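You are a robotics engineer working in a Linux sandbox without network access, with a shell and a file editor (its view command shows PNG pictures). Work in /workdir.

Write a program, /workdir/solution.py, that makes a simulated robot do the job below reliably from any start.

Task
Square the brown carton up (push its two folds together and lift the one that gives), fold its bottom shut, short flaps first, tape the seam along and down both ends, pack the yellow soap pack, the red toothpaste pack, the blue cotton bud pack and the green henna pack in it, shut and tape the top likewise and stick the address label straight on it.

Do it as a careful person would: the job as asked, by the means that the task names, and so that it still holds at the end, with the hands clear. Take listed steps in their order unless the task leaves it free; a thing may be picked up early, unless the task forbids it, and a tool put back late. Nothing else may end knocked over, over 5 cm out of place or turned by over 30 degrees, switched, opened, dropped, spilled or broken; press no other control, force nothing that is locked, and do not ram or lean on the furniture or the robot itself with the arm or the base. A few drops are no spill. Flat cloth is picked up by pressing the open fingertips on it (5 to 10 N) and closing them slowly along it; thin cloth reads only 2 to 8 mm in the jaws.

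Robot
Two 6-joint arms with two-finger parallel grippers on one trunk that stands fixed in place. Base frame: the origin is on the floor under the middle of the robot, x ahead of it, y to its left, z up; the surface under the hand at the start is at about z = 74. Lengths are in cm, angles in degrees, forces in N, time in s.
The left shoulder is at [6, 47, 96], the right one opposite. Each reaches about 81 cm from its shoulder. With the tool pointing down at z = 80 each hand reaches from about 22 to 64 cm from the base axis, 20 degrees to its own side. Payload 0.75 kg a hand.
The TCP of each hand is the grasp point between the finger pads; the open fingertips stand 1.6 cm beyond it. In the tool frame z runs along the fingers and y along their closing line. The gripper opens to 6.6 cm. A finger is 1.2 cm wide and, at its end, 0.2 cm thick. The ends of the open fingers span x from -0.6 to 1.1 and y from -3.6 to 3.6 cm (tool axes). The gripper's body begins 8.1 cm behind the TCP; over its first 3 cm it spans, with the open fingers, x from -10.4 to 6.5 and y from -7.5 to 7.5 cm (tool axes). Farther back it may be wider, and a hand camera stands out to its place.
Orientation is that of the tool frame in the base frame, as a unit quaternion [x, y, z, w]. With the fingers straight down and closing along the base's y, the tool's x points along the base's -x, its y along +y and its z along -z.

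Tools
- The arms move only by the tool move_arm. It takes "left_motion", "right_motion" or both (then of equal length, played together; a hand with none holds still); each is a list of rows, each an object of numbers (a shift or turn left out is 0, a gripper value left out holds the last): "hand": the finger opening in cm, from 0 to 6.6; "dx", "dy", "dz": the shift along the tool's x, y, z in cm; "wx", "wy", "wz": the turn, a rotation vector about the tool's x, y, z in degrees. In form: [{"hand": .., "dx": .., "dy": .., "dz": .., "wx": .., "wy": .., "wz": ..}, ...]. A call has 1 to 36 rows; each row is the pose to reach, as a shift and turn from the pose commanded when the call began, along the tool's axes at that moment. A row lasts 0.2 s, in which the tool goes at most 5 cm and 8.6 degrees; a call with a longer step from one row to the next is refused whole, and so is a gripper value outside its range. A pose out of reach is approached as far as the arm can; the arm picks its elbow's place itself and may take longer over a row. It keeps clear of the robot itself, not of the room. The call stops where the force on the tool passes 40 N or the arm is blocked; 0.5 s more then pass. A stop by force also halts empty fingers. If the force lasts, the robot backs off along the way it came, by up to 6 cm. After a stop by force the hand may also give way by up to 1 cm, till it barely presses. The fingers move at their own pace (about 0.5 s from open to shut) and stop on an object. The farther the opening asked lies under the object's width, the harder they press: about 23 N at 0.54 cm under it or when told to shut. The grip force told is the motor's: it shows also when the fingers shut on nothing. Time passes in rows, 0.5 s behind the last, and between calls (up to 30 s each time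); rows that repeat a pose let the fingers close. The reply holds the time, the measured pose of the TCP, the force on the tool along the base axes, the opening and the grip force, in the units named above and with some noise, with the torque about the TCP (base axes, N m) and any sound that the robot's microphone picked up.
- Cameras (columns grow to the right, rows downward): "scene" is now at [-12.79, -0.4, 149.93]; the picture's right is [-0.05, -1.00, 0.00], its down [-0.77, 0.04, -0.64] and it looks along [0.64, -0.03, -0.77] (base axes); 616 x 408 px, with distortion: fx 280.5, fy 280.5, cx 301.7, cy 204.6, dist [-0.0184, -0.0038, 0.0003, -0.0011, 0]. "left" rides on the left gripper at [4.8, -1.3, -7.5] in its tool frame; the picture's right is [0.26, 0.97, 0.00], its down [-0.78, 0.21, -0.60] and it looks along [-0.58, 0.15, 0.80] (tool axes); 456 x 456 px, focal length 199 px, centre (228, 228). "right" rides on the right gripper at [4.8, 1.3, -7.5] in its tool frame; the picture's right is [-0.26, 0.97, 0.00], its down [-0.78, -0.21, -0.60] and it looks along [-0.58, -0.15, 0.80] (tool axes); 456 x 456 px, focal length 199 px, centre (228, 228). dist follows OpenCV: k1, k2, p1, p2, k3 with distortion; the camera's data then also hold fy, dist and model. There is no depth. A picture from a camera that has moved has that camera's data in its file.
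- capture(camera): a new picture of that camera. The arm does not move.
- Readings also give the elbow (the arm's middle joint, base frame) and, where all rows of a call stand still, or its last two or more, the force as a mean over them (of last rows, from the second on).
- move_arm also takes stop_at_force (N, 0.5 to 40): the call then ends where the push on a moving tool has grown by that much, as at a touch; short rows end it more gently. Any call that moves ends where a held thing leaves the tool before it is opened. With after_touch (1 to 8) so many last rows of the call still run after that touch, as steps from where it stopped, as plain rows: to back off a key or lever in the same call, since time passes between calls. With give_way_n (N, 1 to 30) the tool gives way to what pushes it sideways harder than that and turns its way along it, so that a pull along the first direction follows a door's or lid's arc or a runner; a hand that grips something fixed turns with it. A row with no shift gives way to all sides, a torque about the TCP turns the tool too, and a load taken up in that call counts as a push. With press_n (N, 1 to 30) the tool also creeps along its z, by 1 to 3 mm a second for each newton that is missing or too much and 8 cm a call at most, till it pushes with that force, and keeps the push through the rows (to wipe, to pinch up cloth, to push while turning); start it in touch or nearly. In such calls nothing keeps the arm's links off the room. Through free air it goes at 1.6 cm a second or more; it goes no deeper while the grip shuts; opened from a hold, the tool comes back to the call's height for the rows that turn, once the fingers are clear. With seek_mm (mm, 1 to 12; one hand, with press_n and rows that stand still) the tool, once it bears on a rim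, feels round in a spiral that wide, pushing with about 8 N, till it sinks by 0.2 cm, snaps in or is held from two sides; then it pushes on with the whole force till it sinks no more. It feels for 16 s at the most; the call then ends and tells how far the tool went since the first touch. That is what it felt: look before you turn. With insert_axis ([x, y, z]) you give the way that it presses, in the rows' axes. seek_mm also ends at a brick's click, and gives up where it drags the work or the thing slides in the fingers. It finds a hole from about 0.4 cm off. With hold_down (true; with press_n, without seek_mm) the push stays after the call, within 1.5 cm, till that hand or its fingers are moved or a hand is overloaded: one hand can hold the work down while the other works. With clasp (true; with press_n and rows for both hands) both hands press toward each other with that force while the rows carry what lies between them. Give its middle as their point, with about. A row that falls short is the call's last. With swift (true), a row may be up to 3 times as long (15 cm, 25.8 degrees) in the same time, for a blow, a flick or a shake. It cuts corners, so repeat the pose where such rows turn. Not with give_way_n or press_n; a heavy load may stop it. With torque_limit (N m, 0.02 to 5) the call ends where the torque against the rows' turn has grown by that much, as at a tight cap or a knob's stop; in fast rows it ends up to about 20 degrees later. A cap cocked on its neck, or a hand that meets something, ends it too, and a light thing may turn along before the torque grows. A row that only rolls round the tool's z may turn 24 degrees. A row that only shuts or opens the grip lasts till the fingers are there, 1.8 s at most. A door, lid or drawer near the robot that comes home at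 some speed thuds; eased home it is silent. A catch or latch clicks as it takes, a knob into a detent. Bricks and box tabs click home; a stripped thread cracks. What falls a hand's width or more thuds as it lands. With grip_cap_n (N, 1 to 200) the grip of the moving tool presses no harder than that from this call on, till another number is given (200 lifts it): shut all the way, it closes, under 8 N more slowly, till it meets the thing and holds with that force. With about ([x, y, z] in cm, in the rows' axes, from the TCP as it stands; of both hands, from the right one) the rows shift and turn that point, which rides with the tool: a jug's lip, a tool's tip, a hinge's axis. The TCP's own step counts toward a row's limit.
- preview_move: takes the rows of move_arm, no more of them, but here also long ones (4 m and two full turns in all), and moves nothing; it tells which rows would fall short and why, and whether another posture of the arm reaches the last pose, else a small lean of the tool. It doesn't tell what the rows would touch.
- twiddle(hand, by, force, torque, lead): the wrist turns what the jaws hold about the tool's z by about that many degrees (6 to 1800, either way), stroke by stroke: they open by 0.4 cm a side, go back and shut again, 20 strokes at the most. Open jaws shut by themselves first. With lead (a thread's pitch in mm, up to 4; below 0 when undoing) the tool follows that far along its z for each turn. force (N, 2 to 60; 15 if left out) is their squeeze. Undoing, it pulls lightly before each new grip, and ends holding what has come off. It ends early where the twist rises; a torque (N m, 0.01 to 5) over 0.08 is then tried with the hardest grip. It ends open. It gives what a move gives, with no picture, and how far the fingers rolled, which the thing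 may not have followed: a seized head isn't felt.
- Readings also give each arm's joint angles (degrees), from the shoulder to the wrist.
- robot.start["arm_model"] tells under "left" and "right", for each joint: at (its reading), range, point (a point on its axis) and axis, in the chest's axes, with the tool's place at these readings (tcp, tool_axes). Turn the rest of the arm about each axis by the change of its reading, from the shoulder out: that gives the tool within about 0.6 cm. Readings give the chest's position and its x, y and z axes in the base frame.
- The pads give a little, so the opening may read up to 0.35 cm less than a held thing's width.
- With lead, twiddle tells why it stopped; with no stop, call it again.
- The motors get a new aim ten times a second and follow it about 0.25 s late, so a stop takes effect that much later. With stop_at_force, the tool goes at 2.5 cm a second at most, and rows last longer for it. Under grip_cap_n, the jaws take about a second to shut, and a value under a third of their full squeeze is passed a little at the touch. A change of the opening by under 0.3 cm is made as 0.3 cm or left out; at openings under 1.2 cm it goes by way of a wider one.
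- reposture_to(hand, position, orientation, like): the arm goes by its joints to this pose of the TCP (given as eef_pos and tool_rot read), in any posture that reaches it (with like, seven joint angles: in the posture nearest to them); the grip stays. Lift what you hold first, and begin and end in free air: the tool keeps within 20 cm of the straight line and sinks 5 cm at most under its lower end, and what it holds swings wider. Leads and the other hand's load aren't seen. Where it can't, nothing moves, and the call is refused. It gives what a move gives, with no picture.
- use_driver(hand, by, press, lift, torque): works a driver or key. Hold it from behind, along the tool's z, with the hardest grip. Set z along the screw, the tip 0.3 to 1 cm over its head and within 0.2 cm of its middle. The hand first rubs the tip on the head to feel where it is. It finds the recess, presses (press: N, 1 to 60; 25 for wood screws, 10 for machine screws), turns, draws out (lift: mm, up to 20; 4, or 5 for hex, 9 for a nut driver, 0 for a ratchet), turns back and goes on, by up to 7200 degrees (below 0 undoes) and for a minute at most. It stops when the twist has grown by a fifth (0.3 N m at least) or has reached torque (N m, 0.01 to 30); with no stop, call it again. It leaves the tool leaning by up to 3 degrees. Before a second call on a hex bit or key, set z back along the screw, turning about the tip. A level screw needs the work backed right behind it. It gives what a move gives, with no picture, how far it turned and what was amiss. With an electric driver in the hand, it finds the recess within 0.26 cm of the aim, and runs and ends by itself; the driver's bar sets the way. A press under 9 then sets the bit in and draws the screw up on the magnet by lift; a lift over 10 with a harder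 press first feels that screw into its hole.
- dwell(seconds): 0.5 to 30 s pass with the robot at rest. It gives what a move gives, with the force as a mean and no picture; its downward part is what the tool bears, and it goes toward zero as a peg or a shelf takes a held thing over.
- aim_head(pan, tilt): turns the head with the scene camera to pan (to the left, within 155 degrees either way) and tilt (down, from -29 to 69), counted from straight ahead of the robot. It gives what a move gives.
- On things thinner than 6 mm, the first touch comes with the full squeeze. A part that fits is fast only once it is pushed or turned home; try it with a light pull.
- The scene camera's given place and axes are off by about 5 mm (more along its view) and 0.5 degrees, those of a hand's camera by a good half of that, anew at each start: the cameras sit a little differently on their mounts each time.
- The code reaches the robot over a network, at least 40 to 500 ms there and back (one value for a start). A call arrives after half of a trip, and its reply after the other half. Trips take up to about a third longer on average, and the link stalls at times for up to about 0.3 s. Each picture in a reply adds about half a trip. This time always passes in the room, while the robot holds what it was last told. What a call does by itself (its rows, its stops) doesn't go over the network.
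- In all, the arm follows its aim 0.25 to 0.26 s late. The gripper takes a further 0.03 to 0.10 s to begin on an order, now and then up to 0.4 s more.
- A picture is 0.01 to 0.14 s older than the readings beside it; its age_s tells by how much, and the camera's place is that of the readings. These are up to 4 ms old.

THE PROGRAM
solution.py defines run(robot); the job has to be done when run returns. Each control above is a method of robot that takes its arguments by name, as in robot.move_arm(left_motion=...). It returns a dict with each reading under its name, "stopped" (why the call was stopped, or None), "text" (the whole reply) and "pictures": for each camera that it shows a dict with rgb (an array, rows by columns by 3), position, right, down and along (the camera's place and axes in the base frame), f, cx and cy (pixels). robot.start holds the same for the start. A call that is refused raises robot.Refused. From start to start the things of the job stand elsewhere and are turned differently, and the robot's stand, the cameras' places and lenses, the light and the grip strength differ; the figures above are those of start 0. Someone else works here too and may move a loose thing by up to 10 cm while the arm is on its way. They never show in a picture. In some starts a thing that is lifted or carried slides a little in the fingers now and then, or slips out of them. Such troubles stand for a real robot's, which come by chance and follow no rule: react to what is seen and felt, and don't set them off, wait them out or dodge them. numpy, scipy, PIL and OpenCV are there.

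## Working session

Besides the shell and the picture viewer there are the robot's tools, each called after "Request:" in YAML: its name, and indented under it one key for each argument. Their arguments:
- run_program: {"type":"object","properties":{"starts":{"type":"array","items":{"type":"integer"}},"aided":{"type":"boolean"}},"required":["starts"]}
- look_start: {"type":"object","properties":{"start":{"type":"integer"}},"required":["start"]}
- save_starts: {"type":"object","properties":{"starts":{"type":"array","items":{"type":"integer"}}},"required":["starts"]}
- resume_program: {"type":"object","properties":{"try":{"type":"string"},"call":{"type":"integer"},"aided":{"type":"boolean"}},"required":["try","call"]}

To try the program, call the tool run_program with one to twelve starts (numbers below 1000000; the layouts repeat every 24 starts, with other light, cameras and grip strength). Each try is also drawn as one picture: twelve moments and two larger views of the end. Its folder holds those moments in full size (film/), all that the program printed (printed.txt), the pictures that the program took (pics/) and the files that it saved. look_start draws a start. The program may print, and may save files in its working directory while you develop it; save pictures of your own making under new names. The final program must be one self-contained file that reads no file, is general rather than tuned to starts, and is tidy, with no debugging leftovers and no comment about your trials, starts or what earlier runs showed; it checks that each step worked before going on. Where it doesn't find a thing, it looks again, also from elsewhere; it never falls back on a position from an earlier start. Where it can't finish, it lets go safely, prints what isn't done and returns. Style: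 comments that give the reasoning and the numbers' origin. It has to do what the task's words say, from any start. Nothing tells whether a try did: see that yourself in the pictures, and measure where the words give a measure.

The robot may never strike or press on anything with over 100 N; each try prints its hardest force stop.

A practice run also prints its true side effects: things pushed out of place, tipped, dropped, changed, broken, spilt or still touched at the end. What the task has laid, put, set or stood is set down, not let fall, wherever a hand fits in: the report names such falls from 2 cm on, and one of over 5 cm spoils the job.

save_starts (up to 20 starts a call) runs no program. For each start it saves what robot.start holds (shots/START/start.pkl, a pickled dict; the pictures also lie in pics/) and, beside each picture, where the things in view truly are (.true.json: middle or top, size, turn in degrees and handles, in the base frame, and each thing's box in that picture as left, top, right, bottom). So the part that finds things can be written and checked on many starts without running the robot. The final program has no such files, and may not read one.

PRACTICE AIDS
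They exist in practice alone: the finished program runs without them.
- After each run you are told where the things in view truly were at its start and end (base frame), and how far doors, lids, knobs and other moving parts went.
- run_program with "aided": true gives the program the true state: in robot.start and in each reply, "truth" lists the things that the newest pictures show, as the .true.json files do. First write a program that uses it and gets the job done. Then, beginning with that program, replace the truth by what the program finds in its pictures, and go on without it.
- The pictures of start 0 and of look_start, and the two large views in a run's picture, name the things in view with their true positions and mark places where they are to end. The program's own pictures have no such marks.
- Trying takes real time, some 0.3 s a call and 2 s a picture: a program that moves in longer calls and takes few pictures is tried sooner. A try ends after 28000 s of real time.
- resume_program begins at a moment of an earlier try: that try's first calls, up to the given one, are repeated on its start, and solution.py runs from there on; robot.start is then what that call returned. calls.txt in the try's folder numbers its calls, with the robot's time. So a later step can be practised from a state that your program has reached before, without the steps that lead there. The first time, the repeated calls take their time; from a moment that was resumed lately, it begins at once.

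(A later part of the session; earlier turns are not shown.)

```bash
cd /workdir && sed -n 1,470p src/job.py
```

```text
# ---------------------------------------------------------------- the job

TIP = vec(0.25, 0, 1.6)              # the middle of the fingers' ends, in the tool frame
NO_FORCE = vec(0, 0, 0)
STIFFNESS = vec(50, 260, 230, 60, 150, 10)      # of the joints in N m/rad, from their lag under known loads
PARK = {side: (vec(40, 46 * SIDE[side], 104), aim(0, 65)) for side in SIDE}    # clear of the scene camera's view
GUN_GRIP = vec(-4.3, -1.56, -0.3)    # leaves 0.7 cm between the fingertips and the roll
NEAREST = 35.2                       # nearer than this, the camera under the hand on the gun meets the robot's platform
END = LENGTH / 2 + CARD + 1.5        # from the carton's middle to the roller's on an end wall
# For the left hand: the fingers' azimuth, dip and roll, and the camera's distance. They turn all joints widely.
VIEWPOINTS = ((-90, 40, 135, 28), (-70, 25, 180, 28), (-110, 55, 0, 28), (-45, 70, 45, 28), (-45, 70, -90, 22))
OWN_FLAP = {"left": LEFT, "right": RIGHT}


def crease_torque(angle, rest):
    """N cm that bend a long flap from its rest to that angle: friction, then a spring that yields after 27 degrees."""
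    return 6 + 1.2 * min(angle - rest, 0.28 * angle + 19.4)


def together(steps):
    """A list of {side: pose} as {side: list of poses}."""
    return {side: [step[side] for step in steps] for side in steps[0]}


def within_reach(side, points, R, axis, most=45, spare=3.0):
    """R turned about the axis by the least angle that brings all fingertip points well within reach."""
    def to_spare(deg):
        Q = turn(axis, deg) @ R
        return min(arm_postures(side, p - Q @ TIP, Q)[1] for p in points)
    angles = sorted(range(-most, most + 1), key=abs)
    return turn(axis, next((a for a in angles if to_spare(a) >= spare), None) or
                (0 if to_spare(0) >= spare else max(angles, key=to_spare))) @ R


def upturned_heading(yaw, poses):
    """With the hand upside down and pointing straight away from its shoulder, the right wrist is at its stop.
    Gives the heading nearest to yaw, and right of it, at which poses(heading) leave the wrist 8 degrees."""
    return next((h for h in yaw - np.arange(20)
                 if all(-167 < arm_postures("right", *pose[:2])[0][0][3] < 0 for pose in poses(h))), yaw - 20)


def pencil_grip(centre, yaw):
    """The right hand's pose on the handle of a lying gun, and its heading: the nearest to the gun's that it can take."""
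    grip = centre + turn(UP, yaw) @ GUN_GRIP
    toward = upturned_heading(yaw, lambda h: [(grip, aim(h, 48, 180))])
    return grip, aim(toward, 48, 180), toward


def gun_axes(along, pitch):
    """The gun's axes when it is drawn toward that azimuth, its handle raised by pitch ahead of the roller."""
    d = heading(along)
    x, y = -cos(pitch) * d - sin(pitch) * UP, -sin(pitch) * d + cos(pitch) * UP
    return np.column_stack([x, y, np.cross(x, y)])


class Job:
    def __init__(self, robot):
        self.robot = robot
        self.arms = Arms(robot)
        self.eyes = Eyes(self.arms)
        self.box = self.gun_home = self.pack_home = None
        self.turned = None                  # how the carton would stand if a turn under way came to its end

    # ------------------------------------------------------------ moving

    def touch(self, side, point, R, force=NO_FORCE, grip=None, at=TIP):
        """The command that puts a point of the hand there and lets it push with that force. The force
        readings are mostly friction, but the joints are springs, so a force is a known lead of the command."""
        q = posture(side, point - R @ at, R, near=self.arms.joints(side), margin=-10)
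        J = jacobian(side, q)
        torque = (J[:3].T @ force + J[3:].T @ np.cross(R @ at, force)) / 100
        return (*arm_chain(side, q + np.degrees(torque / STIFFNESS))[:2], grip)

    def where(self, side, at=TIP):
        p, R = self.arms.pose(side)
        return p + R @ at

    def go(self, **how):
        why = self.arms.go(**how)
        if why:
            raise Trouble(why)

    def travel(self, **how):
        why = self.arms.travel(**how)
        if why:
            raise Trouble(why)

    def shifted(self, side, by, grip=None):
        return self.arms.cmd[side][0] + by, self.arms.cmd[side][1], grip

    def off(self, side, *moves, grip=None):
        """Waypoints that ease a pressing hand back to where it is, and move it on from there."""
        p, R = self.arms.pose(side)
        return [(p + by, R, grip) for by in (0, *moves)]

    def settle(self, side, within=0.15):
        """Brings a free hand the last millimetres to where it is meant to be."""
        for _ in range(2):
            if np.linalg.norm(self.arms.pose(side)[0] - self.arms.cmd[side][0]) > within:
                self.arms.trim(side)
                self.go(step=1, **{side: self.arms.cmd[side]})

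    def jaws(self, side, opening, rows=3):
        self.go(step=1, hold=rows - 1, **{side: (*self.arms.cmd[side], opening)})

    def park(self, *sides):
        self.travel(**{side: PARK[side] for side in sides or SIDE})

    def look(self, expected=None, *loose):
        """Finds the carton, as expected or as it was before. loose: the flaps that may have moved."""
        expected = expected or self.box
        others = [box for box in (self.box, self.turned) if box and box.stance != expected.stance]
        self.box, self.turned = self.eyes.carton(expected, loose, *others), None
        return self.box

    def point_camera(self, side, point, toward, dip, roll, distance):
        """Turns a hand's camera on a point. The angles are those of the left hand, and mirrored for the right."""
        R = aim(SIDE[side] * toward, dip, SIDE[side] * roll)
        origin, axes = self.eyes.mount[side]
        # The point goes a little above the picture's middle, since the fingers hide its lower half.
        self.travel(**{side: (point - R @ (origin + distance * axes @ unit([0, -0.15, 1])), R, 6.6)})
        self.arms.wait(0.5)

    def find(self, side, what, finder):
        """Looks for a thing with the scene camera and, if need be, from above with the hand on that side."""
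        found = finder("scene")
        for ahead, aside in ((6, 42), (12, 32)):
            if not found:
                # Aimed at the table's front, the picture's free half shows all that lies behind.
                self.point_camera(side, vec(self.eyes.edge + ahead, aside * SIDE[side], TABLE), -40, 58, 180, 36)
                found = finder(side)
                self.park(side)
                found = found or finder("scene")
        if not found:
            raise Trouble(f"the {what} is not to be seen")
        return found

    def approach(self, side, what, finder, hand):
        """Brings a hand over a thing, guided by its own camera, and gives the thing's place.
        hand(place, height) is the hand's pose that high over it."""
        for _ in range(4):
            place = self.find(side, what, finder)
            self.travel(**{side: hand(place, 11)})
            place = finder(side, place)
            if place:
                self.go(**{side: [hand(place, 11), hand(place, 4)]})
                place = finder(side, place)
            if place:
                self.go(step=1.5, **{side: hand(place, 3)})
                self.settle(side)
                return place
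            self.go(**{side: self.shifted(side, 6 * UP)})
            self.park(side)
        raise Trouble(f"the {what} is not to be found from close by")

    def confirm(self):
        """Someone may have moved the carton while the hands were on their way."""
        if not self.eyes.still_there(self.box):
            raise Trouble("the carton has been moved")

    def attempts(self, what, done, step, tries=3):
        """Repeats step(number of the attempt) until the picture after it shows it done."""
        for attempt in range(tries):
            if done():
                return
            try:
                step(attempt)
            except Trouble as trouble:
                print(f"{what}: {trouble}")
                self.withdraw()
                self.look(self.box, *(() if self.box.stance == LYING else range(4)))
        if not done():
            raise Trouble(f"{what} did not work")

    def withdraw(self):
        for _ in range(3):
            try:
                return self.clear_hands()
            except Trouble as trouble:
                print(f"withdrawing: {trouble}")
        raise Trouble("the hands can't get clear")

    def clear_hands(self):
        """Lets go of the carton, puts back what a hand holds, and parks the hands."""
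        gun = self.arms.loaded and not self.pack_home and self.arms.opening("right") > 1.5
        pack = self.pack_home and self.arms.opening("left") > 2.5
        self.arms.loaded = bool(gun or pack)
        if gun:
            # The left hand keeps its hold on the carton until the tape has parted.
            at = self.where("right", self.roller) - self.box.top
            out = math.copysign(2.5, at @ self.box.u) * self.box.u * (at[2] < 1)
            self.arms.go(step=1, right=self.off("right", out, out + max(9 - at[2], 0) * UP))
        # Both hands ease off together, or the other would shoot the carton away.
        self.arms.go(step=0.7, **{side: self.arms.pose(side) for side in SIDE})
        if pack:
            self.put_pack_back()
        for side in ["left"] if gun else SIDE:
            p, R = self.arms.pose(side)
            if p[2] < 101:
                # Walls and the gun's handle are pinched with the jaws level. Other jaws stay as they are,
                # for a finger that opens toward the flat carton would hook it.
                if 0.3 < self.arms.opening(side) < 3 and abs(R[2, 1]) < 0.3:
                    self.arms.go(step=1, hold=2, **{side: (p, R, 3)})
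                back = p - 4 * R[:, 2] + 2 * UP
                self.arms.go(**{side: [(back, R), (vec(back[0], back[1] + 4 * SIDE[side], max(back[2], 101)), R)]})
            self.arms.travel(**{side: PARK[side]})
        if gun:
            self.put_gun_back()
        self.pack_home = None

    # ------------------------------------------------------------ the steps

    def calibrate(self):
        """Each hand's camera looks at the flat carton from five sides."""
        box = self.box = self.eyes.flat_carton()
        shots = [self.eyes.shot("scene")]
        for side in SIDE:
            for viewpoint in VIEWPOINTS:
                with suppress(OutOfReach):
                    self.point_camera(side, box.corners().mean((0, 1)), *viewpoint)
                    shots.append(self.eyes.shot(side))
            self.park(side)
        self.confirm()
        # Shadows and the fingers spoil about a sixth of the outline.
        if self.eyes.calibrate(shots, box.but(corner=2)) < 0.7:
            raise Trouble("the cameras don't agree on where the carton is")

    def survey(self):
        # The head is turned a little for each new try, and then stays as it is.
        for pan, tilt in ((0, 48), (8, 52), (-8, 44)):
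            try:
                self.arms.call(self.robot.aim_head, pan=pan, tilt=tilt)
                self.park()
                self.calibrate()
                edge = self.eyes.table_edge()
                break
            except Trouble as trouble:
                print(f"finding the carton: {trouble}")
        else:
            raise Trouble("the carton can't be found")
        packs = [self.find("left", name, partial(self.eyes.pack, name)) for name in PACKS]
        packs_side = min((centre + block(0, *size) @ turn(UP, yaw).T)[:, 1].min() for centre, yaw, size in packs)
        # The hands press on the carton 7.5 cm from its middle, and that point must lie over the table.
        # Nearer than 39 cm, the hand cameras would meet the robot's own platform.
        x = max(39.0, edge + 7.5)
        far = x - 39
        # The left hand needs 7.5 cm between its fold and the packs; the gun's board leaves no more on the right.
        self.flat_place = Carton(LYING, max(34.0, edge + 7), min(packs_side - 18.5, 6), -90, corner=2)
        self.stand_place = Carton(INVERTED, x, -5, -90)
        # The gun reaches both end walls only with the carton to the right, its far end turned right too.
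        self.tape_place = dict(x=x, y=-11 - 0.2 * far, yaw=-32 - 0.8 * far)
        # The left hand reaches down into the carton only if it stands near the middle.
        self.pack_place = dict(x=x, y=-2.5 + 0.75 * far, yaw=-20)
        # The right wrist bends far enough to lay the label only if the seam points straight ahead.
        self.label_place = dict(x=42.5, y=-8, yaw=0)
        self.box = self.eyes.flat_carton()

    def square_up(self):
        def step(attempt):
            if self.box.corner > 12:
                return self.overbend()
            if not self.box.near(self.flat_place, 1, 4):
                self.slide_flat()
            if self.box.corner <= 12 and self.box.near(self.flat_place, 1.5, 6):
                self.lift_fold(attempt)
        self.attempts("squaring the carton up", lambda: self.box.corner > 83, step, tries=9)

    def slide_flat(self):
        """Draws the flat carton to where the hands have room beside both its folds."""
        def hands(box, height, force, lead=NO_FORCE):
            middle = vec(box.x, box.y, TABLE) + WIDTH / 2 * box.u
            poses = {}
            for side, s in SIDE.items():
                point = middle - s * 12 * box.u + (1.1 - 0.05 * s + height) * UP
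                R = aim(box.yaw + 90 - 90 * s, dips[side])
                poses[side] = self.touch(side, point, R, lead - force * UP, 5)
            return poses
        dips = {}
        for side, s in SIDE.items():
            point = vec(self.box.x, self.box.y, TABLE + 6) + (WIDTH / 2 - s * 12) * self.box.u
            R = within_reach(side, [point], aim(self.box.yaw + 90 - 90 * s, 80), self.box.n, most=30)
            dips[side] = math.degrees(math.atan2(-R[2, 2], s * R[:, 2] @ self.box.u))
        start, goal = self.box, self.flat_place
        self.travel(**hands(start, 5, 0))
        self.confirm()
        self.go(step=0.7, **hands(start, 0, 4))
        # The drag on the table is about 1.5 N for each hand.
        lead = 1.5 * unit(level(goal.centre - start.centre))
        self.go(step=1, swing=3, **together([hands(start.between(goal, k), 0, 4, lead) for k in (0.5, 1)]))
        self.go(step=1.5, **{side: self.off(side, 9 * UP) for side in SIDE})
        self.park()
        self.look(goal)

    def lift_fold(self, attempt):
        """Pushes the two folds together and lifts the right one. The carton opens only if the push goes through
        its creases, to about 2 mm. The left jaws are ajar so that, with one fingertip on the table, the other
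        is at that height. The right hand is set by its readings: its fingertip catches the crease between
        0.7 and 1 cm up, and stays about 0.1 cm above its aim."""
        box = self.box
        u = box.u
        left = lambda point, force=NO_FORCE: self.touch("left", point, aim(box.yaw, 63, -90), force, 0.5)
        right = lambda point, force=NO_FORCE, dip=64: self.touch("right", point, aim(box.yaw + 180, dip, 90), force, 0)
        # The left fingers come down 0.8 cm clear of their fold, on its near part, where the arms are stiffer.
        stop = vec(box.x, box.y, TABLE + 0.2) - (LENGTH / 2 + 1.25) * u - 2.5 * box.n
        span, height = LENGTH + WIDTH + 0.7, TABLE + (0.76, 0.68, 0.88)[attempt % 3]
        facing = lambda gap: level(stop + (span + gap) * u) + height * UP
        self.travel(left=left(stop + 5 * UP), right=right(facing(1.7) + 5 * UP))
        self.confirm()
        self.go(step=0.7, left=left(stop + UP), right=right(facing(1.7) + 0.3 * UP))
        self.settle("left")
        self.go(step=0.3, left=left(stop, -6 * UP), right=right(facing(1.4)))
        stop, error = self.where("left"), 0
        for gap in (1.2, 1, 0.8, 0.4, 0.1):
            error += 0.8 * (self.where("right")[2] - height)
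            self.go(step=0.3, right=right(facing(gap) - error * UP))
        fold, harder = facing(0) - error * UP, min(1.1 + 0.1 * attempt, 1.45)
        self.go(step=0.5, left=left(stop, 11 * harder * u - 6 * UP), right=right(fold, -11 * harder * u))
        stop, fold = self.where("left"), self.where("right")
        # The push that the creases need falls fast as the carton opens.
        for angle, push, dip in ((6, 11, 64), (10, 10, 65), (16, 7, 67), (25, 4, 70), (40, 3, 70), (60, 2, 70), (74, 2, 70)):
            point = (fold + WIDTH * ((cos(angle) - 1) * u + (sin(angle) - sin(2)) * UP)
                     - 1.5 * np.clip((angle - 25) / 35, 0, 1) * UP)
            self.go(step=1, swing=5, left=left(stop, harder * push * u - 4 * UP),
                    right=right(point, -harder * push * u + (3 if angle < 45 else 1) * UP, dip))
            # By now the folds should have come 1.8 cm nearer to each other.
            if angle == 40 and math.dist(self.where("left"), self.where("right")) > math.dist(stop, fold) - 0.7:
                self.go(step=1, right=[right(fold + 5 * UP, -4 * u), right(fold, -4 * u)])
                raise Trouble("the carton came up flat")
        self.arms.wait(2)
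        self.go(step=1, left=self.off("left"), right=self.shifted("right", 9 * u))
        self.go(step=2, left=self.off("left", -2 * u + 3 * UP, -4 * u + 14 * UP),
                right=[self.shifted("right", 2 * u + UP), self.shifted("right", 3 * u + 8 * UP)])
        self.park()
        self.look(box.but(corner=27))

    def overbend(self):
        """The creases spring back by about 44 degrees, so the carton is bent on to their stop at 135.
        The raised fold rides between the open right fingers, and the left ones keep the carton from sliding."""
        box = self.box
        u = box.u
        foot = vec(box.x, box.y, TABLE + CARD) - LENGTH / 2 * u
        room = np.clip(foot[1] - 1.5, 0, 11)

        def fold(angle, shift):
            return (foot + (LENGTH + shift) * u + WIDTH * (cos(angle) * u + sin(angle) * UP)
                    + CARD * (UP + math.tan(math.radians(min(angle, 100) / 2)) * u))

        def stop(shift, dip, gap=0.0, height=0.7, force=0):
            return self.touch("left", foot + (shift - 0.6 - gap) * u + height * UP, aim(box.yaw, dip, -90), force * u, 0)

        def groove(angle, shift, dip, push, press):
            """With the jaws 4 cm open, the fold touches the upper finger and the wall the lower one's end.
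            push turns the wall; press runs along it, and gives the carton its grip on the table."""
            wall, slope = cos(angle) * u + sin(angle) * UP, max(angle, dip)
            point = (fold(angle, shift) - 4 * cos(dip) / sin(slope) * (cos(slope) * u + sin(slope) * UP)
                     + 2 * cos(dip) * UP - (2 * sin(dip) + 0.5) * u)
            force = push * (cos(angle) * UP - sin(angle) * u) + (angle < 70) * UP - press * (wall if angle < 125 else UP)
            return self.touch("right", point, aim(box.yaw + 180, dip, 90), force, 4)

        R = aim(box.yaw + 180, 55, 90)
        dip = np.interp(box.corner, (45, 90), (61, 45))
        beside = lambda depth: self.touch("right", fold(box.corner, 0) + depth * R[:, 2], R, grip=6)
        self.travel(then=dict(left=[stop(0, dip), stop(room, 52), stop(room, 45)]), left=stop(0, dip, 2, 12), right=beside(-8))
        self.confirm()
        self.go(step=1.5, left=[stop(0, dip, 1.2, 0.8), stop(0, dip)], right=[beside(-2), beside(2.5)])
        # The creases take about 5 N. The left hand stays until the wall leans on it, for the table's friction
        # holds the carton only from about 95 degrees on.
        for angle, share, left_dip, push, press in ((box.corner + 6, 0, dip, 2, 0), (45, 0.2, 61, 3, 0), (60, 0.5, 60, 4, 1),
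                                                    (75, 0.8, 54, 4.5, 3), (90, 1, 45, 5, 8), (102, 1, 44, 5, 13)):
            if angle >= box.corner + 6:
                self.go(step=1, swing=5, left=stop(share * room, left_dip, force=push), right=groove(angle, share * room, 55, push, press))
        self.arms.wait(2)
        before = self.where("right")
        self.go(step=1, left=self.off("left", -2 * u + UP, -3 * u + 4.5 * UP, -12 * u + 16 * UP))
        if np.linalg.norm(self.where("right") - before) > 1.2:
            raise Trouble("the carton slid away")
        for angle, dip, push, press in ((110, 55, 4, 11), (122, 60, 3, 6), (139, 70, 2, 2), (115, 60, 1, 0), (90, 55, 0, 0)):
            self.go(step=1, swing=5, hold=25 * (angle > 135), right=groove(angle, room, dip, push, press))
        self.go(step=1.5, right=self.shifted("right", 8 * u + 6 * UP))
        self.park()
        self.look(box.but(x=box.x + room * u[0], y=box.y + room * u[1], corner=91))

    def stand_up(self):
        """Clasps the end walls and turns the carton bottom up: the two left fingers turn it, and it pivots
        on the closed right ones."""
        def step(attempt):
            start, goal = self.box, self.stand_place.but(corner=self.box.corner)

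            def hands(k, force, gap=0.0, lift=0.0):
                yaw = start.yaw + k * (goal.yaw - start.yaw)
                u = heading(yaw)
                v, n = (turn(u, -90 * k) @ w for w in (heading(yaw + 90), UP))
                c = start.centre + k * (goal.centre - start.centre)
                c[2] = TABLE + (WIDTH / 2 + CARD) * cos(90 * k) + (RIM_LONG + FLAP) * sin(90 * k) + lift
                turning = np.column_stack([v, n, u]) @ turn([0, 1, 0], 20 * k)
                return dict(left=self.touch("left", c - (11.8 + gap) * u + 2 * n, turning, force * u, 6.6),
                            right=self.touch("right", c + (11.8 + gap) * u + 2 * n, aim(yaw + 180, 30), -force * u, 0))
            # The clasp creeps about 2 cm under the carton's weight, hence the 4 cm of lift.
            way = together([hands(k, 8, lift=4) for k in np.linspace(0, 1, 10)])
            self.travel(then=way, **hands(0, 0, 3, 9))
            self.confirm()
            self.go(**hands(0, 0, 2.2))
            self.go(step=1, **hands(0, 8))
            self.turned = goal
            self.go(step=1.5, swing=5, **way)
            self.go(step=0.7, **hands(1, 8))
            self.go(step=1, **hands(1, 0, 3))
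            self.go(**hands(1, 0, 8, 10))
            self.park()
            self.look(goal)
        self.attempts("standing the carton up", lambda: self.box.stance == INVERTED, step)

    def straddle(self, box, side, out, height, grip, lean=0):
        """A hand pointing down over an end wall, one finger inside it and one outside. It stands left of
        the middle, so that its camera fits between the long flaps, and leans toward its own shoulder."""
        R = turn(box.u, -SIDE[side] * lean) @ frame_zy(-UP, -box.u)
        point = box.centre - SIDE[side] * (11.2 + out) * box.u + (RIM_SHORT + height) * UP + 2.4 * box.n
        return self.touch(side, point, R, grip=grip)

    # Out from the wall and up from its rim: the inner finger sweeps the flap in and then down.
    SWEEP = ((5.5, 5), (2, 4.6), (0, 3), (-0.3, 0.5), (0, -2.2))

    def fold_bottom_short_flaps(self):
        """Pinches each short flap flat against its wall, and slides the carton to the taping place in that
        grip. The flaps then spring back to under level; any higher, the long ones would jam on their edges."""
        def step(attempt):
            start, goal = self.box, self.box.but(**self.tape_place)
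            hands = lambda k, *how: {side: self.straddle(start.between(goal, k), side, *how) for side in SIDE}
            way = together([hands(k, 0, -2.2, 0.6) for k in np.linspace(0, 1, 8)])
            self.travel(then=way, **hands(0, 7, 9, 6.6))
            self.confirm()
            self.go(step=1, **together([hands(0, out, height, 6.6) for out, height in self.SWEEP]))
            self.go(hold=2, **hands(0, 0, -2.2, 0.6))
            self.go(step=1, swing=4, hold=10, **way)
            self.go(step=1.5, **together([hands(1, 0, -2.2, grip) for grip in (2, 4, 6)] + [hands(1, 0, 2.5, 6, 10)]))
            self.go(**hands(1, 1, 12, 6, 32))
            self.park()
            self.look(goal.but(flaps=(106, 106, 0, 0)), NEAR, FAR)
        self.attempts("folding the short flaps", lambda: min(self.box.flaps[:2]) > 80, step)

    def shift_to(self, place):
        """Slides the carton to that place, clasped by its long walls. The right hand is open, and its two
        fingers set the carton's direction."""
        def step(attempt):
            start, goal = self.box, self.box.but(**place)
            overhang = FLAP * sin(max(0, -min(start.flaps[2:])))
            # Low, to pass under flaps that are spread; else steep, so that the hand camera clears the gun.
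            height, dips = (1.3, (28, 38)) if overhang > 2 else (0 if start.stance == INVERTED else 2.3, (40, 30, 58))

            def hands(k, force, gap=0.0, lift=0.0):
                box = start.between(goal, k)
                middle, out = box.centre + (height + lift) * UP, (8.25 + gap) * box.n
                return dict(left=self.touch("left", middle + out, aim(box.yaw - 60, min(dip, 33)), -force * box.n, 0),
                            right=self.touch("right", middle - out, aim(box.yaw + 90, dip), force * box.n, 6.6))
            for dip in (*dips, dips[0]):
                way = together([hands(k, 8) for k in np.linspace(0, 1, 7)])
                if ease("right", way["right"] + [hands(k, 0, 3.5, 8)["right"] for k in (1, 0)]) > 10:
                    break
            self.travel(then=way, **hands(0, 0, 3.5 + overhang, 11 + 4 * (start.stance == INVERTED)))
            self.confirm()
            self.go(**together([hands(0, 0, 3 + overhang), hands(0, 0, 2.5)]))
            self.go(step=1, **hands(0, 8))
            self.go(step=1.5, swing=4, **way)
            self.go(step=1, **hands(1, 0, 3))
            self.go(**together([hands(1, 0, 3 + overhang, 1), hands(1, 0, 3.5 + overhang, 12)]))
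            self.park()
            self.look(goal)
        self.attempts("moving the carton", lambda: self.box.near(self.box.but(**place), 2.5, 6), step)
```

```bash
cd /workdir && sed -n 470,940p src/job.py; cat src/run.py src/head.py
```

```text
        self.attempts("moving the carton", lambda: self.box.near(self.box.but(**place), 2.5, 6), step)

    def on_long_flap(self, side, angle, push=1.0, gap=0.0):
        """Closed fingers near the edge of the long flap on the hand's own side, with that share of the
        push that the crease needs."""
        box = self.box
        rest = box.flaps[OWN_FLAP[side]]
        angle = max(angle, rest)
        point, normal = box.on_flap(OWN_FLAP[side], angle, 5.8)
        if box.stance == UPRIGHT and side == "right":
            # In line with where the left hand holds the carton, or it would swing round that point.
            point = point - 4 * box.u
        R = aim(box.yaw - 90 * SIDE[side] + (25 if side == "left" else 5), np.interp(angle, (-50, 0, 90), (20, 30, 42)))
        # A fingertip is 1.7 cm wide, so its corner touches first.
        return self.touch(side, point + (gap + 0.85 * abs(R[:, 0] @ normal)) * normal, R,
                          -push * crease_torque(angle, rest) / 5.8 * normal, 0)

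    def fold_long_flaps(self, *sides):
        """Comes at the flaps from the side, under them if they are spread, and keeps them pressed flat.
        The carton slides more easily than a flap folds, so one alone needs the other hand pressing it down."""
        near = {side: self.on_long_flap(side, -90, 0, 1.2) for side in sides}
        back = lambda out, up: {side: (p + out * SIDE[side] * self.box.n + up * UP, R, 0) for side, (p, R, _) in near.items()}
        first = min(self.box.flaps[OWN_FLAP[side]] for side in sides)
        way = together([{side: self.on_long_flap(side, angle, push) for side in sides}
                        for angle, push in ((first, 1), (-35, 1), (-18, 1), (0, 1), (15, 1), (30, 1), (50, 0.9), (70, 0.7), (90, 0.9))
                        if angle >= first])
        self.travel(then=way, **back(5, 10))
        if len(sides) == 2:
            self.confirm()
        self.go(**together([back(4, 0), near]))
        self.go(step=1, **way)

    def fold_top_short_flaps(self):
        """The packs leave room to overbend the far flap only. The left hand keeps the near one down
        on the packs, which also keeps the carton still, until a long flap lies over it."""
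        box = self.box
        # The left hand is turned so that its body stays 3 cm clear of where the right flap's corner will pass.
        R = aim(box.yaw - 18, 45)

        def on_near_flap(angle, radius, force, gap=0.0):
            point, normal = box.on_flap(NEAR, angle, radius)
            return self.touch("left", point + 2.7 * box.n + (gap + 0.85 * abs(R[:, 0] @ normal)) * normal, R, -force * normal, 0)
        far_hand = lambda *how: self.straddle(box, "right", *how, lean=12)
        self.travel(left=on_near_flap(0, 9, 0, 5), right=far_hand(6, 9, 6.6))
        self.confirm()
        self.go(left=on_near_flap(0, 5.5, 0, 2), right=far_hand(*self.SWEEP[0], 6.6))
        # The right hand only braces the carton until the left one bears on the packs.
        self.go(step=1, left=[on_near_flap(*how) for how in ((30, 5.5, 4), (60, 5.5, 4), (90, 5.2, 5), (106, 5, 22))],
                right=[far_hand(2.6, 4.6, 6.6), far_hand(2.6, 4.6, 6.6), far_hand(3.2, 4.8, 6.6)])
        self.go(step=1, right=[far_hand(out, height, 6.6) for out, height in self.SWEEP[1:]])
        self.jaws("right", 0.6)
        self.arms.wait(5)
        # Wall and flap together are 0.7 cm thick.
        pinched = self.arms.opening("right") < 1.3
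        self.go(step=1.5, right=[far_hand(0, -2.2, grip) for grip in (2, 4, 6)] + [far_hand(0, 4, 6), far_hand(0, 10, 6)])
        if not pinched:
            raise Trouble("a pack is in the far flap's way")

    def shut(self):
        """Folds the long flaps over the short ones. They spring half open again, less so after 15 s flat."""
        def step(attempt):
            self.shift_to(self.tape_place)
            short_open = self.box.stance == UPRIGHT and min(self.box.flaps[:2]) < 78
            if short_open:
                self.spread_long_flaps()
            box = self.box
            if short_open:
                self.fold_top_short_flaps()
                self.fold_long_flaps("right")
                self.go(step=1, right=self.on_long_flap("right", 90, 2.1))
                self.go(step=1.5, left=self.off("left", 2.5 * UP - 1.5 * box.u, 5 * UP - 6 * box.u, 14 * UP - 6 * box.u + 3 * box.n))
                self.fold_long_flaps("left")
            else:
                self.fold_long_flaps(*SIDE)
            self.arms.wait(12)
            self.box = box.but(flaps=(90, 90, 0, 0))
            self.go(step=1.5, **together([{side: self.on_long_flap(side, *how) for side in SIDE} for how in ((75, 0.3), (50, 0, 1.5))]))
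            self.go(**{side: self.shifted(side, 5 * UP + 7 * s * box.n) for side, s in SIDE.items()})
            self.park()
            self.look(box.but(flaps=(95, 95, 54, 54)), LEFT, RIGHT)
        # From 35 degrees on, a flap's edge lies between the open fingers that are to press it down.
        self.attempts("folding the long flaps", lambda: min(self.box.flaps[2:]) > 35, step)

    def hold_flaps(self, press):
        """The left hand presses the flaps shut at the near end, one finger on each."""
        box = self.box

        def hand(aside, lift, force, grip):
            return self.touch("left", box.top - 6.5 * box.u + aside * box.n + (0.6 + lift) * UP, aim(box.yaw, 45), -force * UP, grip)
        # It comes down over the middle of the gap between their edges.
        gap = FLAP / 2 * (sin(box.flaps[RIGHT]) - sin(box.flaps[LEFT]))
        self.travel(left=hand(gap, 9, 0, 6.6))
        self.confirm()
        self.go(step=1, left=[hand(gap, 4, 0, 6.6), hand(0, 2, 7, 5.5), hand(0, 0, press, 5)])
        self.box = box.but(flaps=(90,) * 4)

    # ------------------------------------------------------------ taping

    def lay_gun_ready(self):
        """A gun that has slipped or been moved may lie too near, or turned too far, for the hand upside down.
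        It is then gripped from above and slid to where it can be taken. The hand stands 4 cm farther back
        and opens only part way, so that its knuckles clear the roll and the label."""
        def hand(centre, yaw, height, grip):
            return centre + turn(UP, yaw) @ (GUN_GRIP - vec(4, 0, 0)) + height * UP, aim(yaw, 90), grip

        lying = self.find("right", "tape gun", self.eyes.gun)
        (x, y, z), yaw = self.gun_home or lying
        centre = vec(max(x, NEAREST - GUN_GRIP[0] + 1.2), y, z)
        goal = centre, pencil_grip(centre, yaw)[2]
        if math.dist(lying[0], goal[0]) > 1.8 or abs(lying[1] - goal[1]) > 5:
            self.travel(right=hand(*lying, 12, 5))
            self.go(step=1.5, right=hand(*lying, 0, 5))
            self.jaws("right", 0, 4)
            self.go(step=0.7, swing=3, right=hand(*goal, 0, 0))
            self.jaws("right", 5)
            self.go(right=hand(*goal, 12, 5))
            self.park("right")

    def take_gun(self):
        """Takes the handle like a pencil, close to the roll. The gun then tips in the jaws until the
        handle's end rests against the hand, which makes the hold firm."""
        def hand(place, height):
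            grip, R, _ = pencil_grip(*place)
            return grip + height * UP, R, 6

        for _ in range(3):
            self.lay_gun_ready()
            place = self.approach("right", "tape gun", self.eyes.gun, hand)
            self.gun_home = self.gun_home or place
            self.go(step=1, right=hand(place, 0))
            self.jaws("right", 0, 4)
            if 1.7 < self.arms.opening("right") < 2.5:
                self.arms.loaded = True
                self.gun_in_hand = aim(0, 38, 180).T
                self.roller = self.gun_in_hand @ (ROLLER - GUN_GRIP)
                self.go(step=1.5, right=self.shifted("right", 4 * UP))
                self.travel(right=self.shifted("right", 11 * UP))
                return self.sight_gun()
            self.jaws("right", 6)
            self.go(right=hand(place, 12))
            self.park("right")
        raise Trouble("the tape gun can't be gripped")

    def sight_gun(self):
        seen = self.eyes.held_gun(self.roller, self.gun_in_hand)
        if not seen:
            raise Trouble("the tape gun is not in the hand")
        self.roller, self.gun_in_hand = seen

    def twist(self, force):
        """The gun twists about the hand's axis, so that the roller gives way by 0.37 cm for each newton."""
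        way = unit(np.cross(UP, self.roller))
        return -0.37 * (force @ way) * way

    def with_gun(self, point, axes, force=NO_FORCE):
        R = axes @ self.gun_in_hand.T
        return self.touch("right", point, R, force, at=self.roller + self.twist(R.T @ force))

    def put_gun_back(self):
        def lying(yaw, height):
            p, R, _ = self.with_gun(centre + turn(UP, yaw) @ ROLLER + height * UP, turn(UP, yaw))
            # Flatter than 40 degrees, the camera under the hand would meet the table. So the gun lands
            # nose first and tips back in the jaws.
            steeper = 45 - math.degrees(math.asin(-R[2, 2]))
            return vec(max(p[0], NEAREST), p[1], p[2]), turn(heading(yaw + 90), steeper) @ R

        def over_home(height):
            return lying(upturned_heading(yaw, lambda h: [lying(h, 0), lying(h, 11)]), height)

        box, (centre, yaw) = self.box, self.gun_home
        if self.where("right", self.roller)[1] > centre[1] + 8:
            # By way of the carton's top: the gun swings low on the direct way, and the elbow swings wide on a nearer one.
            self.travel(right=self.with_gun(box.top + 15 * UP - 3 * box.n + 3 * box.u, gun_axes(box.yaw + 180, 70)))
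        self.travel(right=over_home(13))
        self.sight_gun()
        self.go(step=1.5, right=[over_home(11), over_home(3)])
        self.arms.go(step=0.7, right=over_home(-0.3))
        self.arms.loaded = False
        self.gun_home = None
        self.jaws("right", 5)
        self.go(right=self.shifted("right", 11 * UP))
        self.park("right")

    def roller_at(self, along, height, pitch, force=NO_FORCE):
        """along: from the middle of the carton's top toward the robot."""
        box = self.box
        return self.with_gun(box.top - along * box.u + height * UP + self.aside * box.n, gun_axes(box.yaw + 180, pitch), force)

    def follow_gun(self, force):
        """The gun may pivot in the jaws, which takes the roller off the seam."""
        roller, _ = self.eyes.held_gun(self.roller, self.gun_in_hand) or (self.roller, None)
        across = self.gun_in_hand[:, 2]
        self.roller = self.roller + ((roller - self.roller - self.twist(self.arms.cmd["right"][1].T @ force)) @ across) * across

    def tape_far_wall(self):
        """The gun leans over the roller, so that the plate behind it clears the rim. The tape takes only
        in line with the seam, and is then heard unrolling."""
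        u, roller = self.box.u, self.roller_at
        self.go(step=1.5, right=[roller(-15.5, 2, 94), roller(-15.5, 0, 100)])
        self.sight_gun()
        self.arms.trim("right")
        push = 5
        for self.aside in (0, 1.4, -1.4, 0):
            self.go(step=1.5, right=roller(-14.8, -5.8, 111))
            self.arms.heard = ""
            # The roller must not sink while it is pressed on, for the tape parts where its way turns round.
            self.go(step=0.7, hold=6, right=roller(-END, -4, 111, -push * u))
            self.go(step=0.5, right=roller(-END, 0.5, 109, -push * u))
            # Where the wall really is: the arm and the gun share the give like two springs in a row.
            lead = END - (self.arms.cmd["right"][0] + self.arms.cmd["right"][1] @ self.roller - self.box.top) @ u
            gone = END - (self.where("right", self.roller) - self.box.top) @ u
            slid = np.clip(gone - 0.31 * push * (lead - gone) / (lead - 0.31 * push), -2, 2)
            self.box = self.box.but(x=self.box.x - slid * u[0], y=self.box.y - slid * u[1])
            if "rip" in self.arms.heard:
                return
            self.go(step=1, right=roller(-14.8, -0.5, 109))
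        raise Trouble("the tape does not stick to the far wall")

    def tape_near_wall(self):
        """Pressed on within 1 cm of the rim, the roller would catch there, so it starts lower."""
        u, roller, first = self.box.u, self.roller_at, self.aside
        self.go(step=0.5, right=[roller(11.5, 1.5, 31, -3 * UP - u), roller(13.6, 2.2, 28)])
        self.sight_gun()
        for self.aside in (first, first + 1.4, first - 1.4):
            self.go(step=0.7, right=[roller(13.6, 0.3, 26), roller(13.4, -1.5, 25)])
            self.arms.heard = ""
            self.go(step=0.5, right=[roller(END, -2.2, 25, 6 * u), roller(END, -5.8, 25, 6 * u)])
            if "rip" in self.arms.heard:
                return
            self.go(step=0.7, right=roller(13.8, -4, 25))
        raise Trouble("the tape does not stick to the near wall")

    def lay_strip(self, press):
        """One strip: up the far wall, along the seam and down the near wall. The left hand holds the flaps
        shut at the near end and, once the tape has passed the middle, from the side. Its fingers slip on
        card, so the carton stays put only by its friction on the table: 0.35 of the hand's press."""
        u, n, roller = self.box.u, self.box.n, self.roller_at
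        side_hold = lambda aside, lift, force: self.touch("left", self.box.top + 3 * u + aside * n + (0.5 + lift) * UP,
                                                          aim(self.box.yaw - 46, 40), -force * UP, 0)
        self.aside, down = 0.0, -5 * UP - u
        way = [roller(-13, -5, 111), roller(0, 1, 80), roller(11, 1, 35), roller(13, -4, 25)]
        self.travel(then=dict(right=way), right=roller(-15.5, 6, 86))
        self.tape_far_wall()
        self.go(step=0.7, right=[roller(-END, 1.5, 106, -2 * u), roller(-12.4, 3, 102), roller(-10.3, 2.7, 96)])
        self.go(step=0.7, right=[roller(-9.5, 1.4, 92, -5 * UP), roller(1.5, 1.4, 80, down)])
        self.go(step=2, left=self.off("left", 2.5 * UP, 3 * UP - 3 * u + 12 * n))
        self.travel(left=side_hold(9, 3, 0))
        self.go(step=1, left=[side_hold(5.2, 1.5, 0), side_hold(5.2, 0, press - 6)])
        self.follow_gun(down)
        self.go(step=0.8, right=[roller(6, 1.4, 60, down), roller(10, 1.5, 36, down)])
        self.go(step=1, left=[side_hold(5.2, 1, 0), side_hold(1.5, 1, 0), side_hold(1.5, 0, press)])
        self.follow_gun(down)
        self.tape_near_wall()
        # The tape parts at the blade once the gun has drawn some 8 cm of it free.
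        self.arms.go(step=1, right=[roller(14, -4, 40), roller(17, -3, 58)])

    def tape(self):
        def step(attempt):
            self.shut()
            self.shift_to(self.tape_place)
            # Bottom up, the carton stands on two flaps, which sway from about 20 N on.
            press = 17 if self.box.stance == INVERTED else 22
            self.hold_flaps(press)
            self.take_gun()
            self.lay_strip(press)
            self.arms.go(step=2, right=self.roller_at(17, 8, 60))
            self.go(step=2, left=self.off("left", 3 * UP, 7 * UP + 8 * self.box.n))
            self.park("left")
            self.put_gun_back()
            self.look()
        self.attempts("taping", lambda: self.eyes.taped(self.box), step, tries=4)

    # ------------------------------------------------------------ filling

    def turn_over(self):
        """Clasps the long walls and turns the carton end over end: the right hand rolls, the left is the pivot."""
        def step(attempt):
            start, goal = self.box, Carton(UPRIGHT, **self.pack_place)

            def hands(k, force, gap=0.0, lift=0.0):
                box = start.between(goal, k)
                rolled = turn(box.n, 180 * (k - 1))
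                clear = max((RIM_LONG + FLAP) * cos(180 * k), -(RIM_LONG + CARD) * cos(180 * k)) + 11.35 * sin(180 * k)
                c = vec(box.x, box.y, TABLE + clear + lift) + rolled @ UP
                return dict(left=self.touch("left", c + (8.25 + gap) * box.n, aim(box.yaw - 64, 32), -force * box.n, 0),
                            right=self.touch("right", c - (8.25 + gap) * box.n, turn(box.n, 10) @ rolled @ aim(box.yaw + 90, 28 * (2 * k - 1)),
                                             force * box.n, 6.6))
            way = together([hands(k, 10, lift=3.5) for k in np.linspace(0, 1, 16)] + [hands(1, 10, lift=2)])
            self.travel(then=way, **hands(0, 0, 3.5, 8))
            self.confirm()
            self.go(**hands(0, 0, 2.5))
            self.go(step=1, **hands(0, 10))
            self.turned = goal
            # The clasp creeps under the carton's weight, so the turn is done in 4 s.
            self.go(step=4, swing=14, options=dict(swift=True), **way)
            self.go(step=0.7, **hands(1, 10))
            self.go(step=1, **hands(1, 0, 3))
            self.go(**hands(1, 0, 5, 14))
            self.park()
            self.look(goal)
        self.attempts("turning the carton over", lambda: self.box.stance == UPRIGHT, step)

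    def spread_long_flaps(self):
        """Bends both long flaps outward, since the hand is as wide as the carton."""
        def step(attempt):
            box = self.box

            def hands(angle, radius, gap, push=0.0):
                poses = {}
                for side, which in OWN_FLAP.items():
                    point, normal = box.on_flap(which, angle or np.clip(box.flaps[which], 0, 25), radius)
                    force = push * crease_torque(-angle, 0) / radius
                    R = aim(box.yaw - 90 * SIDE[side], 68, 90)
                    if side == "left":
                        R = turn(box.n, -15) @ R
                    poses[side] = self.touch(side, point - (CARD + gap) * normal, R, force * normal, 0)
                return poses
            way = together([hands(*how) for how in ((0, 5, 2.8), (0, 5, 1.5, 1), (-30, 5, 0.5, 0.7), (-55, 5, 0, 0.7), (-95, 5, 0, 0.7))])
            self.travel(then=way, **hands(0, 11, 3))
            self.confirm()
            self.go(step=1, **way)
            self.go(step=1.5, **together([hands(-70, 6, 1), hands(-50, 8, 2), hands(-15, 13, 1)]))
            self.park()
            self.look(box.but(flaps=(0, 0, -48, -48)), LEFT, RIGHT)
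        self.attempts("spreading the flaps", lambda: max(self.box.flaps[2:]) < -30, step)

    def take_pack(self, name):
        def hand(place, height):
            centre, yaw, size = place
            grip = centre + (size[2] / 2 - 0.5) * UP
            return grip + height * UP, within_reach("left", [grip + 16 * UP], aim(yaw, 82), heading(yaw + 90), most=20), 6.6

        for _ in range(3):
            place = self.approach("left", name, partial(self.eyes.pack, name), hand)
            self.go(step=1, left=hand(place, 0))
            self.jaws("left", 0, 4)
            # A pack that has fallen may lie on its side.
            if min(abs(self.arms.opening("left") - across) for across in place[2][1:]) < 0.5:
                self.arms.loaded, self.pack_home = True, self.arms.cmd["left"]
                self.go(left=self.shifted("left", 16.5 * UP))
                return place
            self.jaws("left", 6.6)
            self.go(left=hand(place, 12))
            self.park("left")
        raise Trouble(f"the {name} can't be gripped")

    def put_pack_back(self):
        p, R = self.pack_home
        self.go(left=[self.shifted("left", (96 - self.arms.cmd["left"][0][2]) * UP), (p + 17 * UP, R), (p + 3 * UP, R)])
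        self.arms.go(step=1, left=(p, R))
        self.arms.loaded, self.pack_home = False, None
        self.jaws("left", 6.6)
        self.go(left=(p + 12 * UP, R))

    def pack(self, name, aside, floor):
        """Two packs side by side and two on top of them, all lengthwise and toward the near end, so that
        the far flap can swing down past them."""
        def step(attempt):
            self.shift_to(self.pack_place)
            self.spread_long_flaps()
            if attempt:
                # The pack may have slipped out of the fingers over the carton.
                R = aim(self.box.yaw, 82)
                self.travel(left=(level(self.box.centre + 22 * self.box.n) + 98 * UP, R, 6))
                self.go(left=(level(self.box.centre - 3 * self.box.u) + 96 * UP, R))
                if look_inside():
                    return
            _, yaw, (_, _, height) = self.take_pack(name)
            box, width = self.look(), self.arms.opening("left")
            # The hand leans toward the carton's middle, so that the outer finger's knuckle clears the wall.
            R = turn(box.u, math.copysign(10, aside)) @ turn(UP, box.yaw - yaw) @ self.arms.cmd["left"][1]
            place = box.centre - 2.3 * box.u + aside * box.n + (floor + height - 0.5 - RIM_SHORT) * UP
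            above = lambda z: (place - (z - place[2]) * vec(*(R[:2, 2] * 0.3), -1), R)
            # In between the short flaps, which reach as high as the hand can carry the pack.
            self.go(left=[(level(box.centre - box.u + 14 * box.n) + 95.5 * UP, R), above(94)])
            self.confirm()
            self.go(step=1.5, left=above(88))
            self.settle("left")
            self.go(step=1, left=(place, R))
            self.arms.loaded, self.pack_home = False, None
            self.jaws("left", width + 0.8)
            self.go(step=2, left=above(95))
            look_inside()

        def look_inside():
            nonlocal packed
            packed = self.eyes.packed(name, self.box, TABLE + floor + 3)
            self.go(left=self.shifted("left", vec(0, 22, 3)))
            self.park("left")
            return packed
        packed = False
        self.attempts(f"packing the {name}", lambda: packed, step)

    def fill(self):
        for name, aside, floor in zip(PACKS, (2.7, -3.0, 2.9, -3.0), (0.1, 0.1, 3.3, 3.3)):
            self.pack(name, aside, floor)
        self.look()

    # ------------------------------------------------------------ the label

    def take_label(self):
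        """Pinches the end that overhangs the feeder, and peels the label off upward."""
        def hand(before, height, grip):
            point = centre - before * heading(yaw) + height * UP
            # Close to the shoulder, the wrist clears the robot's body only if the hand is steeper.
            return self.touch("right", point, aim(yaw, np.clip(20 + 2.4 * (39.5 - point[0]), 20, 44), 90), grip=grip)

        centre, yaw = self.find("right", "label", self.eyes.label)
        self.arms.repost("right", arm_postures("right", *hand(8, 9, 6.6)[:2])[0][1])
        self.go(hold=2, right=hand(8, 8, 6.6))
        # The hand's camera tells the place better, the scene camera the direction.
        close = self.eyes.label("right", (centre, yaw))
        if not close or math.dist(close[0], centre) > 2.2:
            raise Trouble("the label is not where it was seen")
        centre = close[0]
        self.go(right=hand(8, 0, 3))
        self.settle("right")
        self.go(step=1, right=hand(4, 0, 3))
        self.jaws("right", 0, 4)
        self.go(step=0.7, right=[hand(4 + back, up, 0) for back, up in ((1, 2), (2.5, 5), (3, 9))])

    def label(self):
        """Lays the label along the seam on the right flap. It hangs from the fingers at 30 degrees, so its
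        far end touches first, and the left hand holds that end while the right one lets go."""
        def step(attempt):
            nonlocal held
            on_the_way = vec(42, -35, 98), aim(0, 20, 90)
            if held:
                self.arms.repost("right", arm_postures("right", *on_the_way)[0][1])
            else:
                self.shift_to(self.label_place)
                self.take_label()
            box, held = self.box, True
            place = box.top - 3.1 * box.n - 3.6 * box.u
            hand = lambda up: self.touch("right", place + up * (UP + 0.13 * box.u), aim(box.yaw, 14, 90))
            self.go(step=2, right=[on_the_way, hand(9)])
            self.confirm()
            held = self.eyes.held_label(self.where("right"), box)
            if not held:
                raise Trouble("the label is not in the hand")
            self.go(step=0.7, right=hand(0.7))
            dab = lambda along, aside, lift, force=0: self.touch("left", box.top + along * box.u + aside * box.n + lift * UP,
                                                                 aim(box.yaw - 60, 45), -force * UP, 0)
            self.travel(left=dab(4.5, -2.3, 6))
            self.go(step=1, left=dab(4.5, -2.3, 0, 6))
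            self.jaws("right", 1)
            held = False
            # The label's glue holds the lower finger until it has drawn back by 4 cm.
            self.go(step=0.7, right=[self.shifted("right", -4.5 * box.u), self.shifted("right", -7 * box.u + 5 * UP)])
            self.go(right=[self.shifted("right", 10 * UP), self.shifted("right", 10 * UP + vec(12, -28, 0))])
            self.go(step=1, left=dab(4.5, -2.3, 3))
            for along in (2, -1, -4):
                self.go(step=1.5, left=[dab(along, -3.2, 2.5), dab(along, -3.2, 0, 5), dab(along, -3.2, 2.5)])
            self.go(left=self.shifted("left", 8 * UP))
            self.park("left")
            self.confirm()
        held = False
        self.attempts("sticking the label on", lambda: self.eyes.label_on(self.box), step)
        if abs(self.eyes.label_on(self.box)[1] - self.box.yaw) > 7:
            raise Trouble("the label is not straight")

    def steps(self):
        return [("finding the carton", self.survey),
                ("squaring the carton up", self.square_up),
                ("standing it bottom up", self.stand_up),
                ("folding the bottom's short flaps", self.fold_bottom_short_flaps),
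                ("shutting and taping the bottom", self.tape),
                ("turning it over", self.turn_over),
                ("packing", self.fill),
                ("shutting and taping the top", self.tape),
                ("sticking the label on", self.label)]


def run(robot):
    job = Job(robot)
    steps = job.steps()
    for k, (_, step) in enumerate(steps):
        try:
            step()
        except Exception as error:      # whatever the cause, the hands must let go and get clear
            print(f"Giving up: {error}. Not done: {', '.join(what for what, _ in steps[k:])}.")
            with suppress(Trouble):
                job.withdraw()
            return
    print("The carton is packed, taped and labelled.")
"""Sets up a flat carton, tapes its bottom, packs it, tapes its top and labels it.

The arms' readings are off by a centimetre or more, so the cameras and the joints are first calibrated on the
flat carton. From then on a model of the carton's walls and flaps is fitted to a scene picture after each step:
that tells whether the step worked, and where the next one has to go. Packs, tape gun and label are found by
colour and shape, and once more by the hand's camera just before they are gripped.

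Lengths are in cm, angles in degrees and forces in N, in the base frame unless said otherwise."""
```

```bash
cd /workdir && d=$(ls -d runs/084_start72); ls $d; grep -n -i "stop" $d/calls.txt | head; cat $d/printed.txt; sed -n 1,3p $d/calls.txt | cut -c1-400; cat /tmp/fl.py
```

```text
calls.txt
film
film.png
pics
printed.txt
solution.py
folding the long flaps: stopped in row 18 (right hand): the force on the tool passed its limit at 40 N (the readings are from after the stop); the commanded pose is now the measured one
The carton is packed, taped and labelled.
1 1.3 s aim_head
2 5.3 s move_arm
3 5.6 s capture
import sys; sys.path.insert(0,'/workdir')
from lg import *
for R_ in sys.argv[1:]:
  for d in sorted(glob.glob(f'/workdir/runs/{int(R_):03d}_start*')):
    r=R_+'_'+d.split('start')[-1]; d,L,base,off=load(r); ks=[k for k,e in enumerate(L) if any(n=='fold_top_short_flaps' for n,_ in e['stack'])]
    if not ks: continue
    o=''
    for e in L[ks[-1]:ks[-1]+8]:
        if 'right_force' not in e: continue
        T={t['name'][13:]:t.get('now') for t in e.get('truth',[])}
        if any(n=='fold_long_flaps' for n,_ in e['stack']) or e is L[ks[-1]]: o=o[:o.find('|')+1]+f" near{T.get('right top flap')} far{T.get('left top flap')} rl{T.get('front top flap')} F{np.linalg.norm(e['right_force']):.0f} n{len(e['args'].get('right_motion',[]))} |"
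    print(r,o)
```

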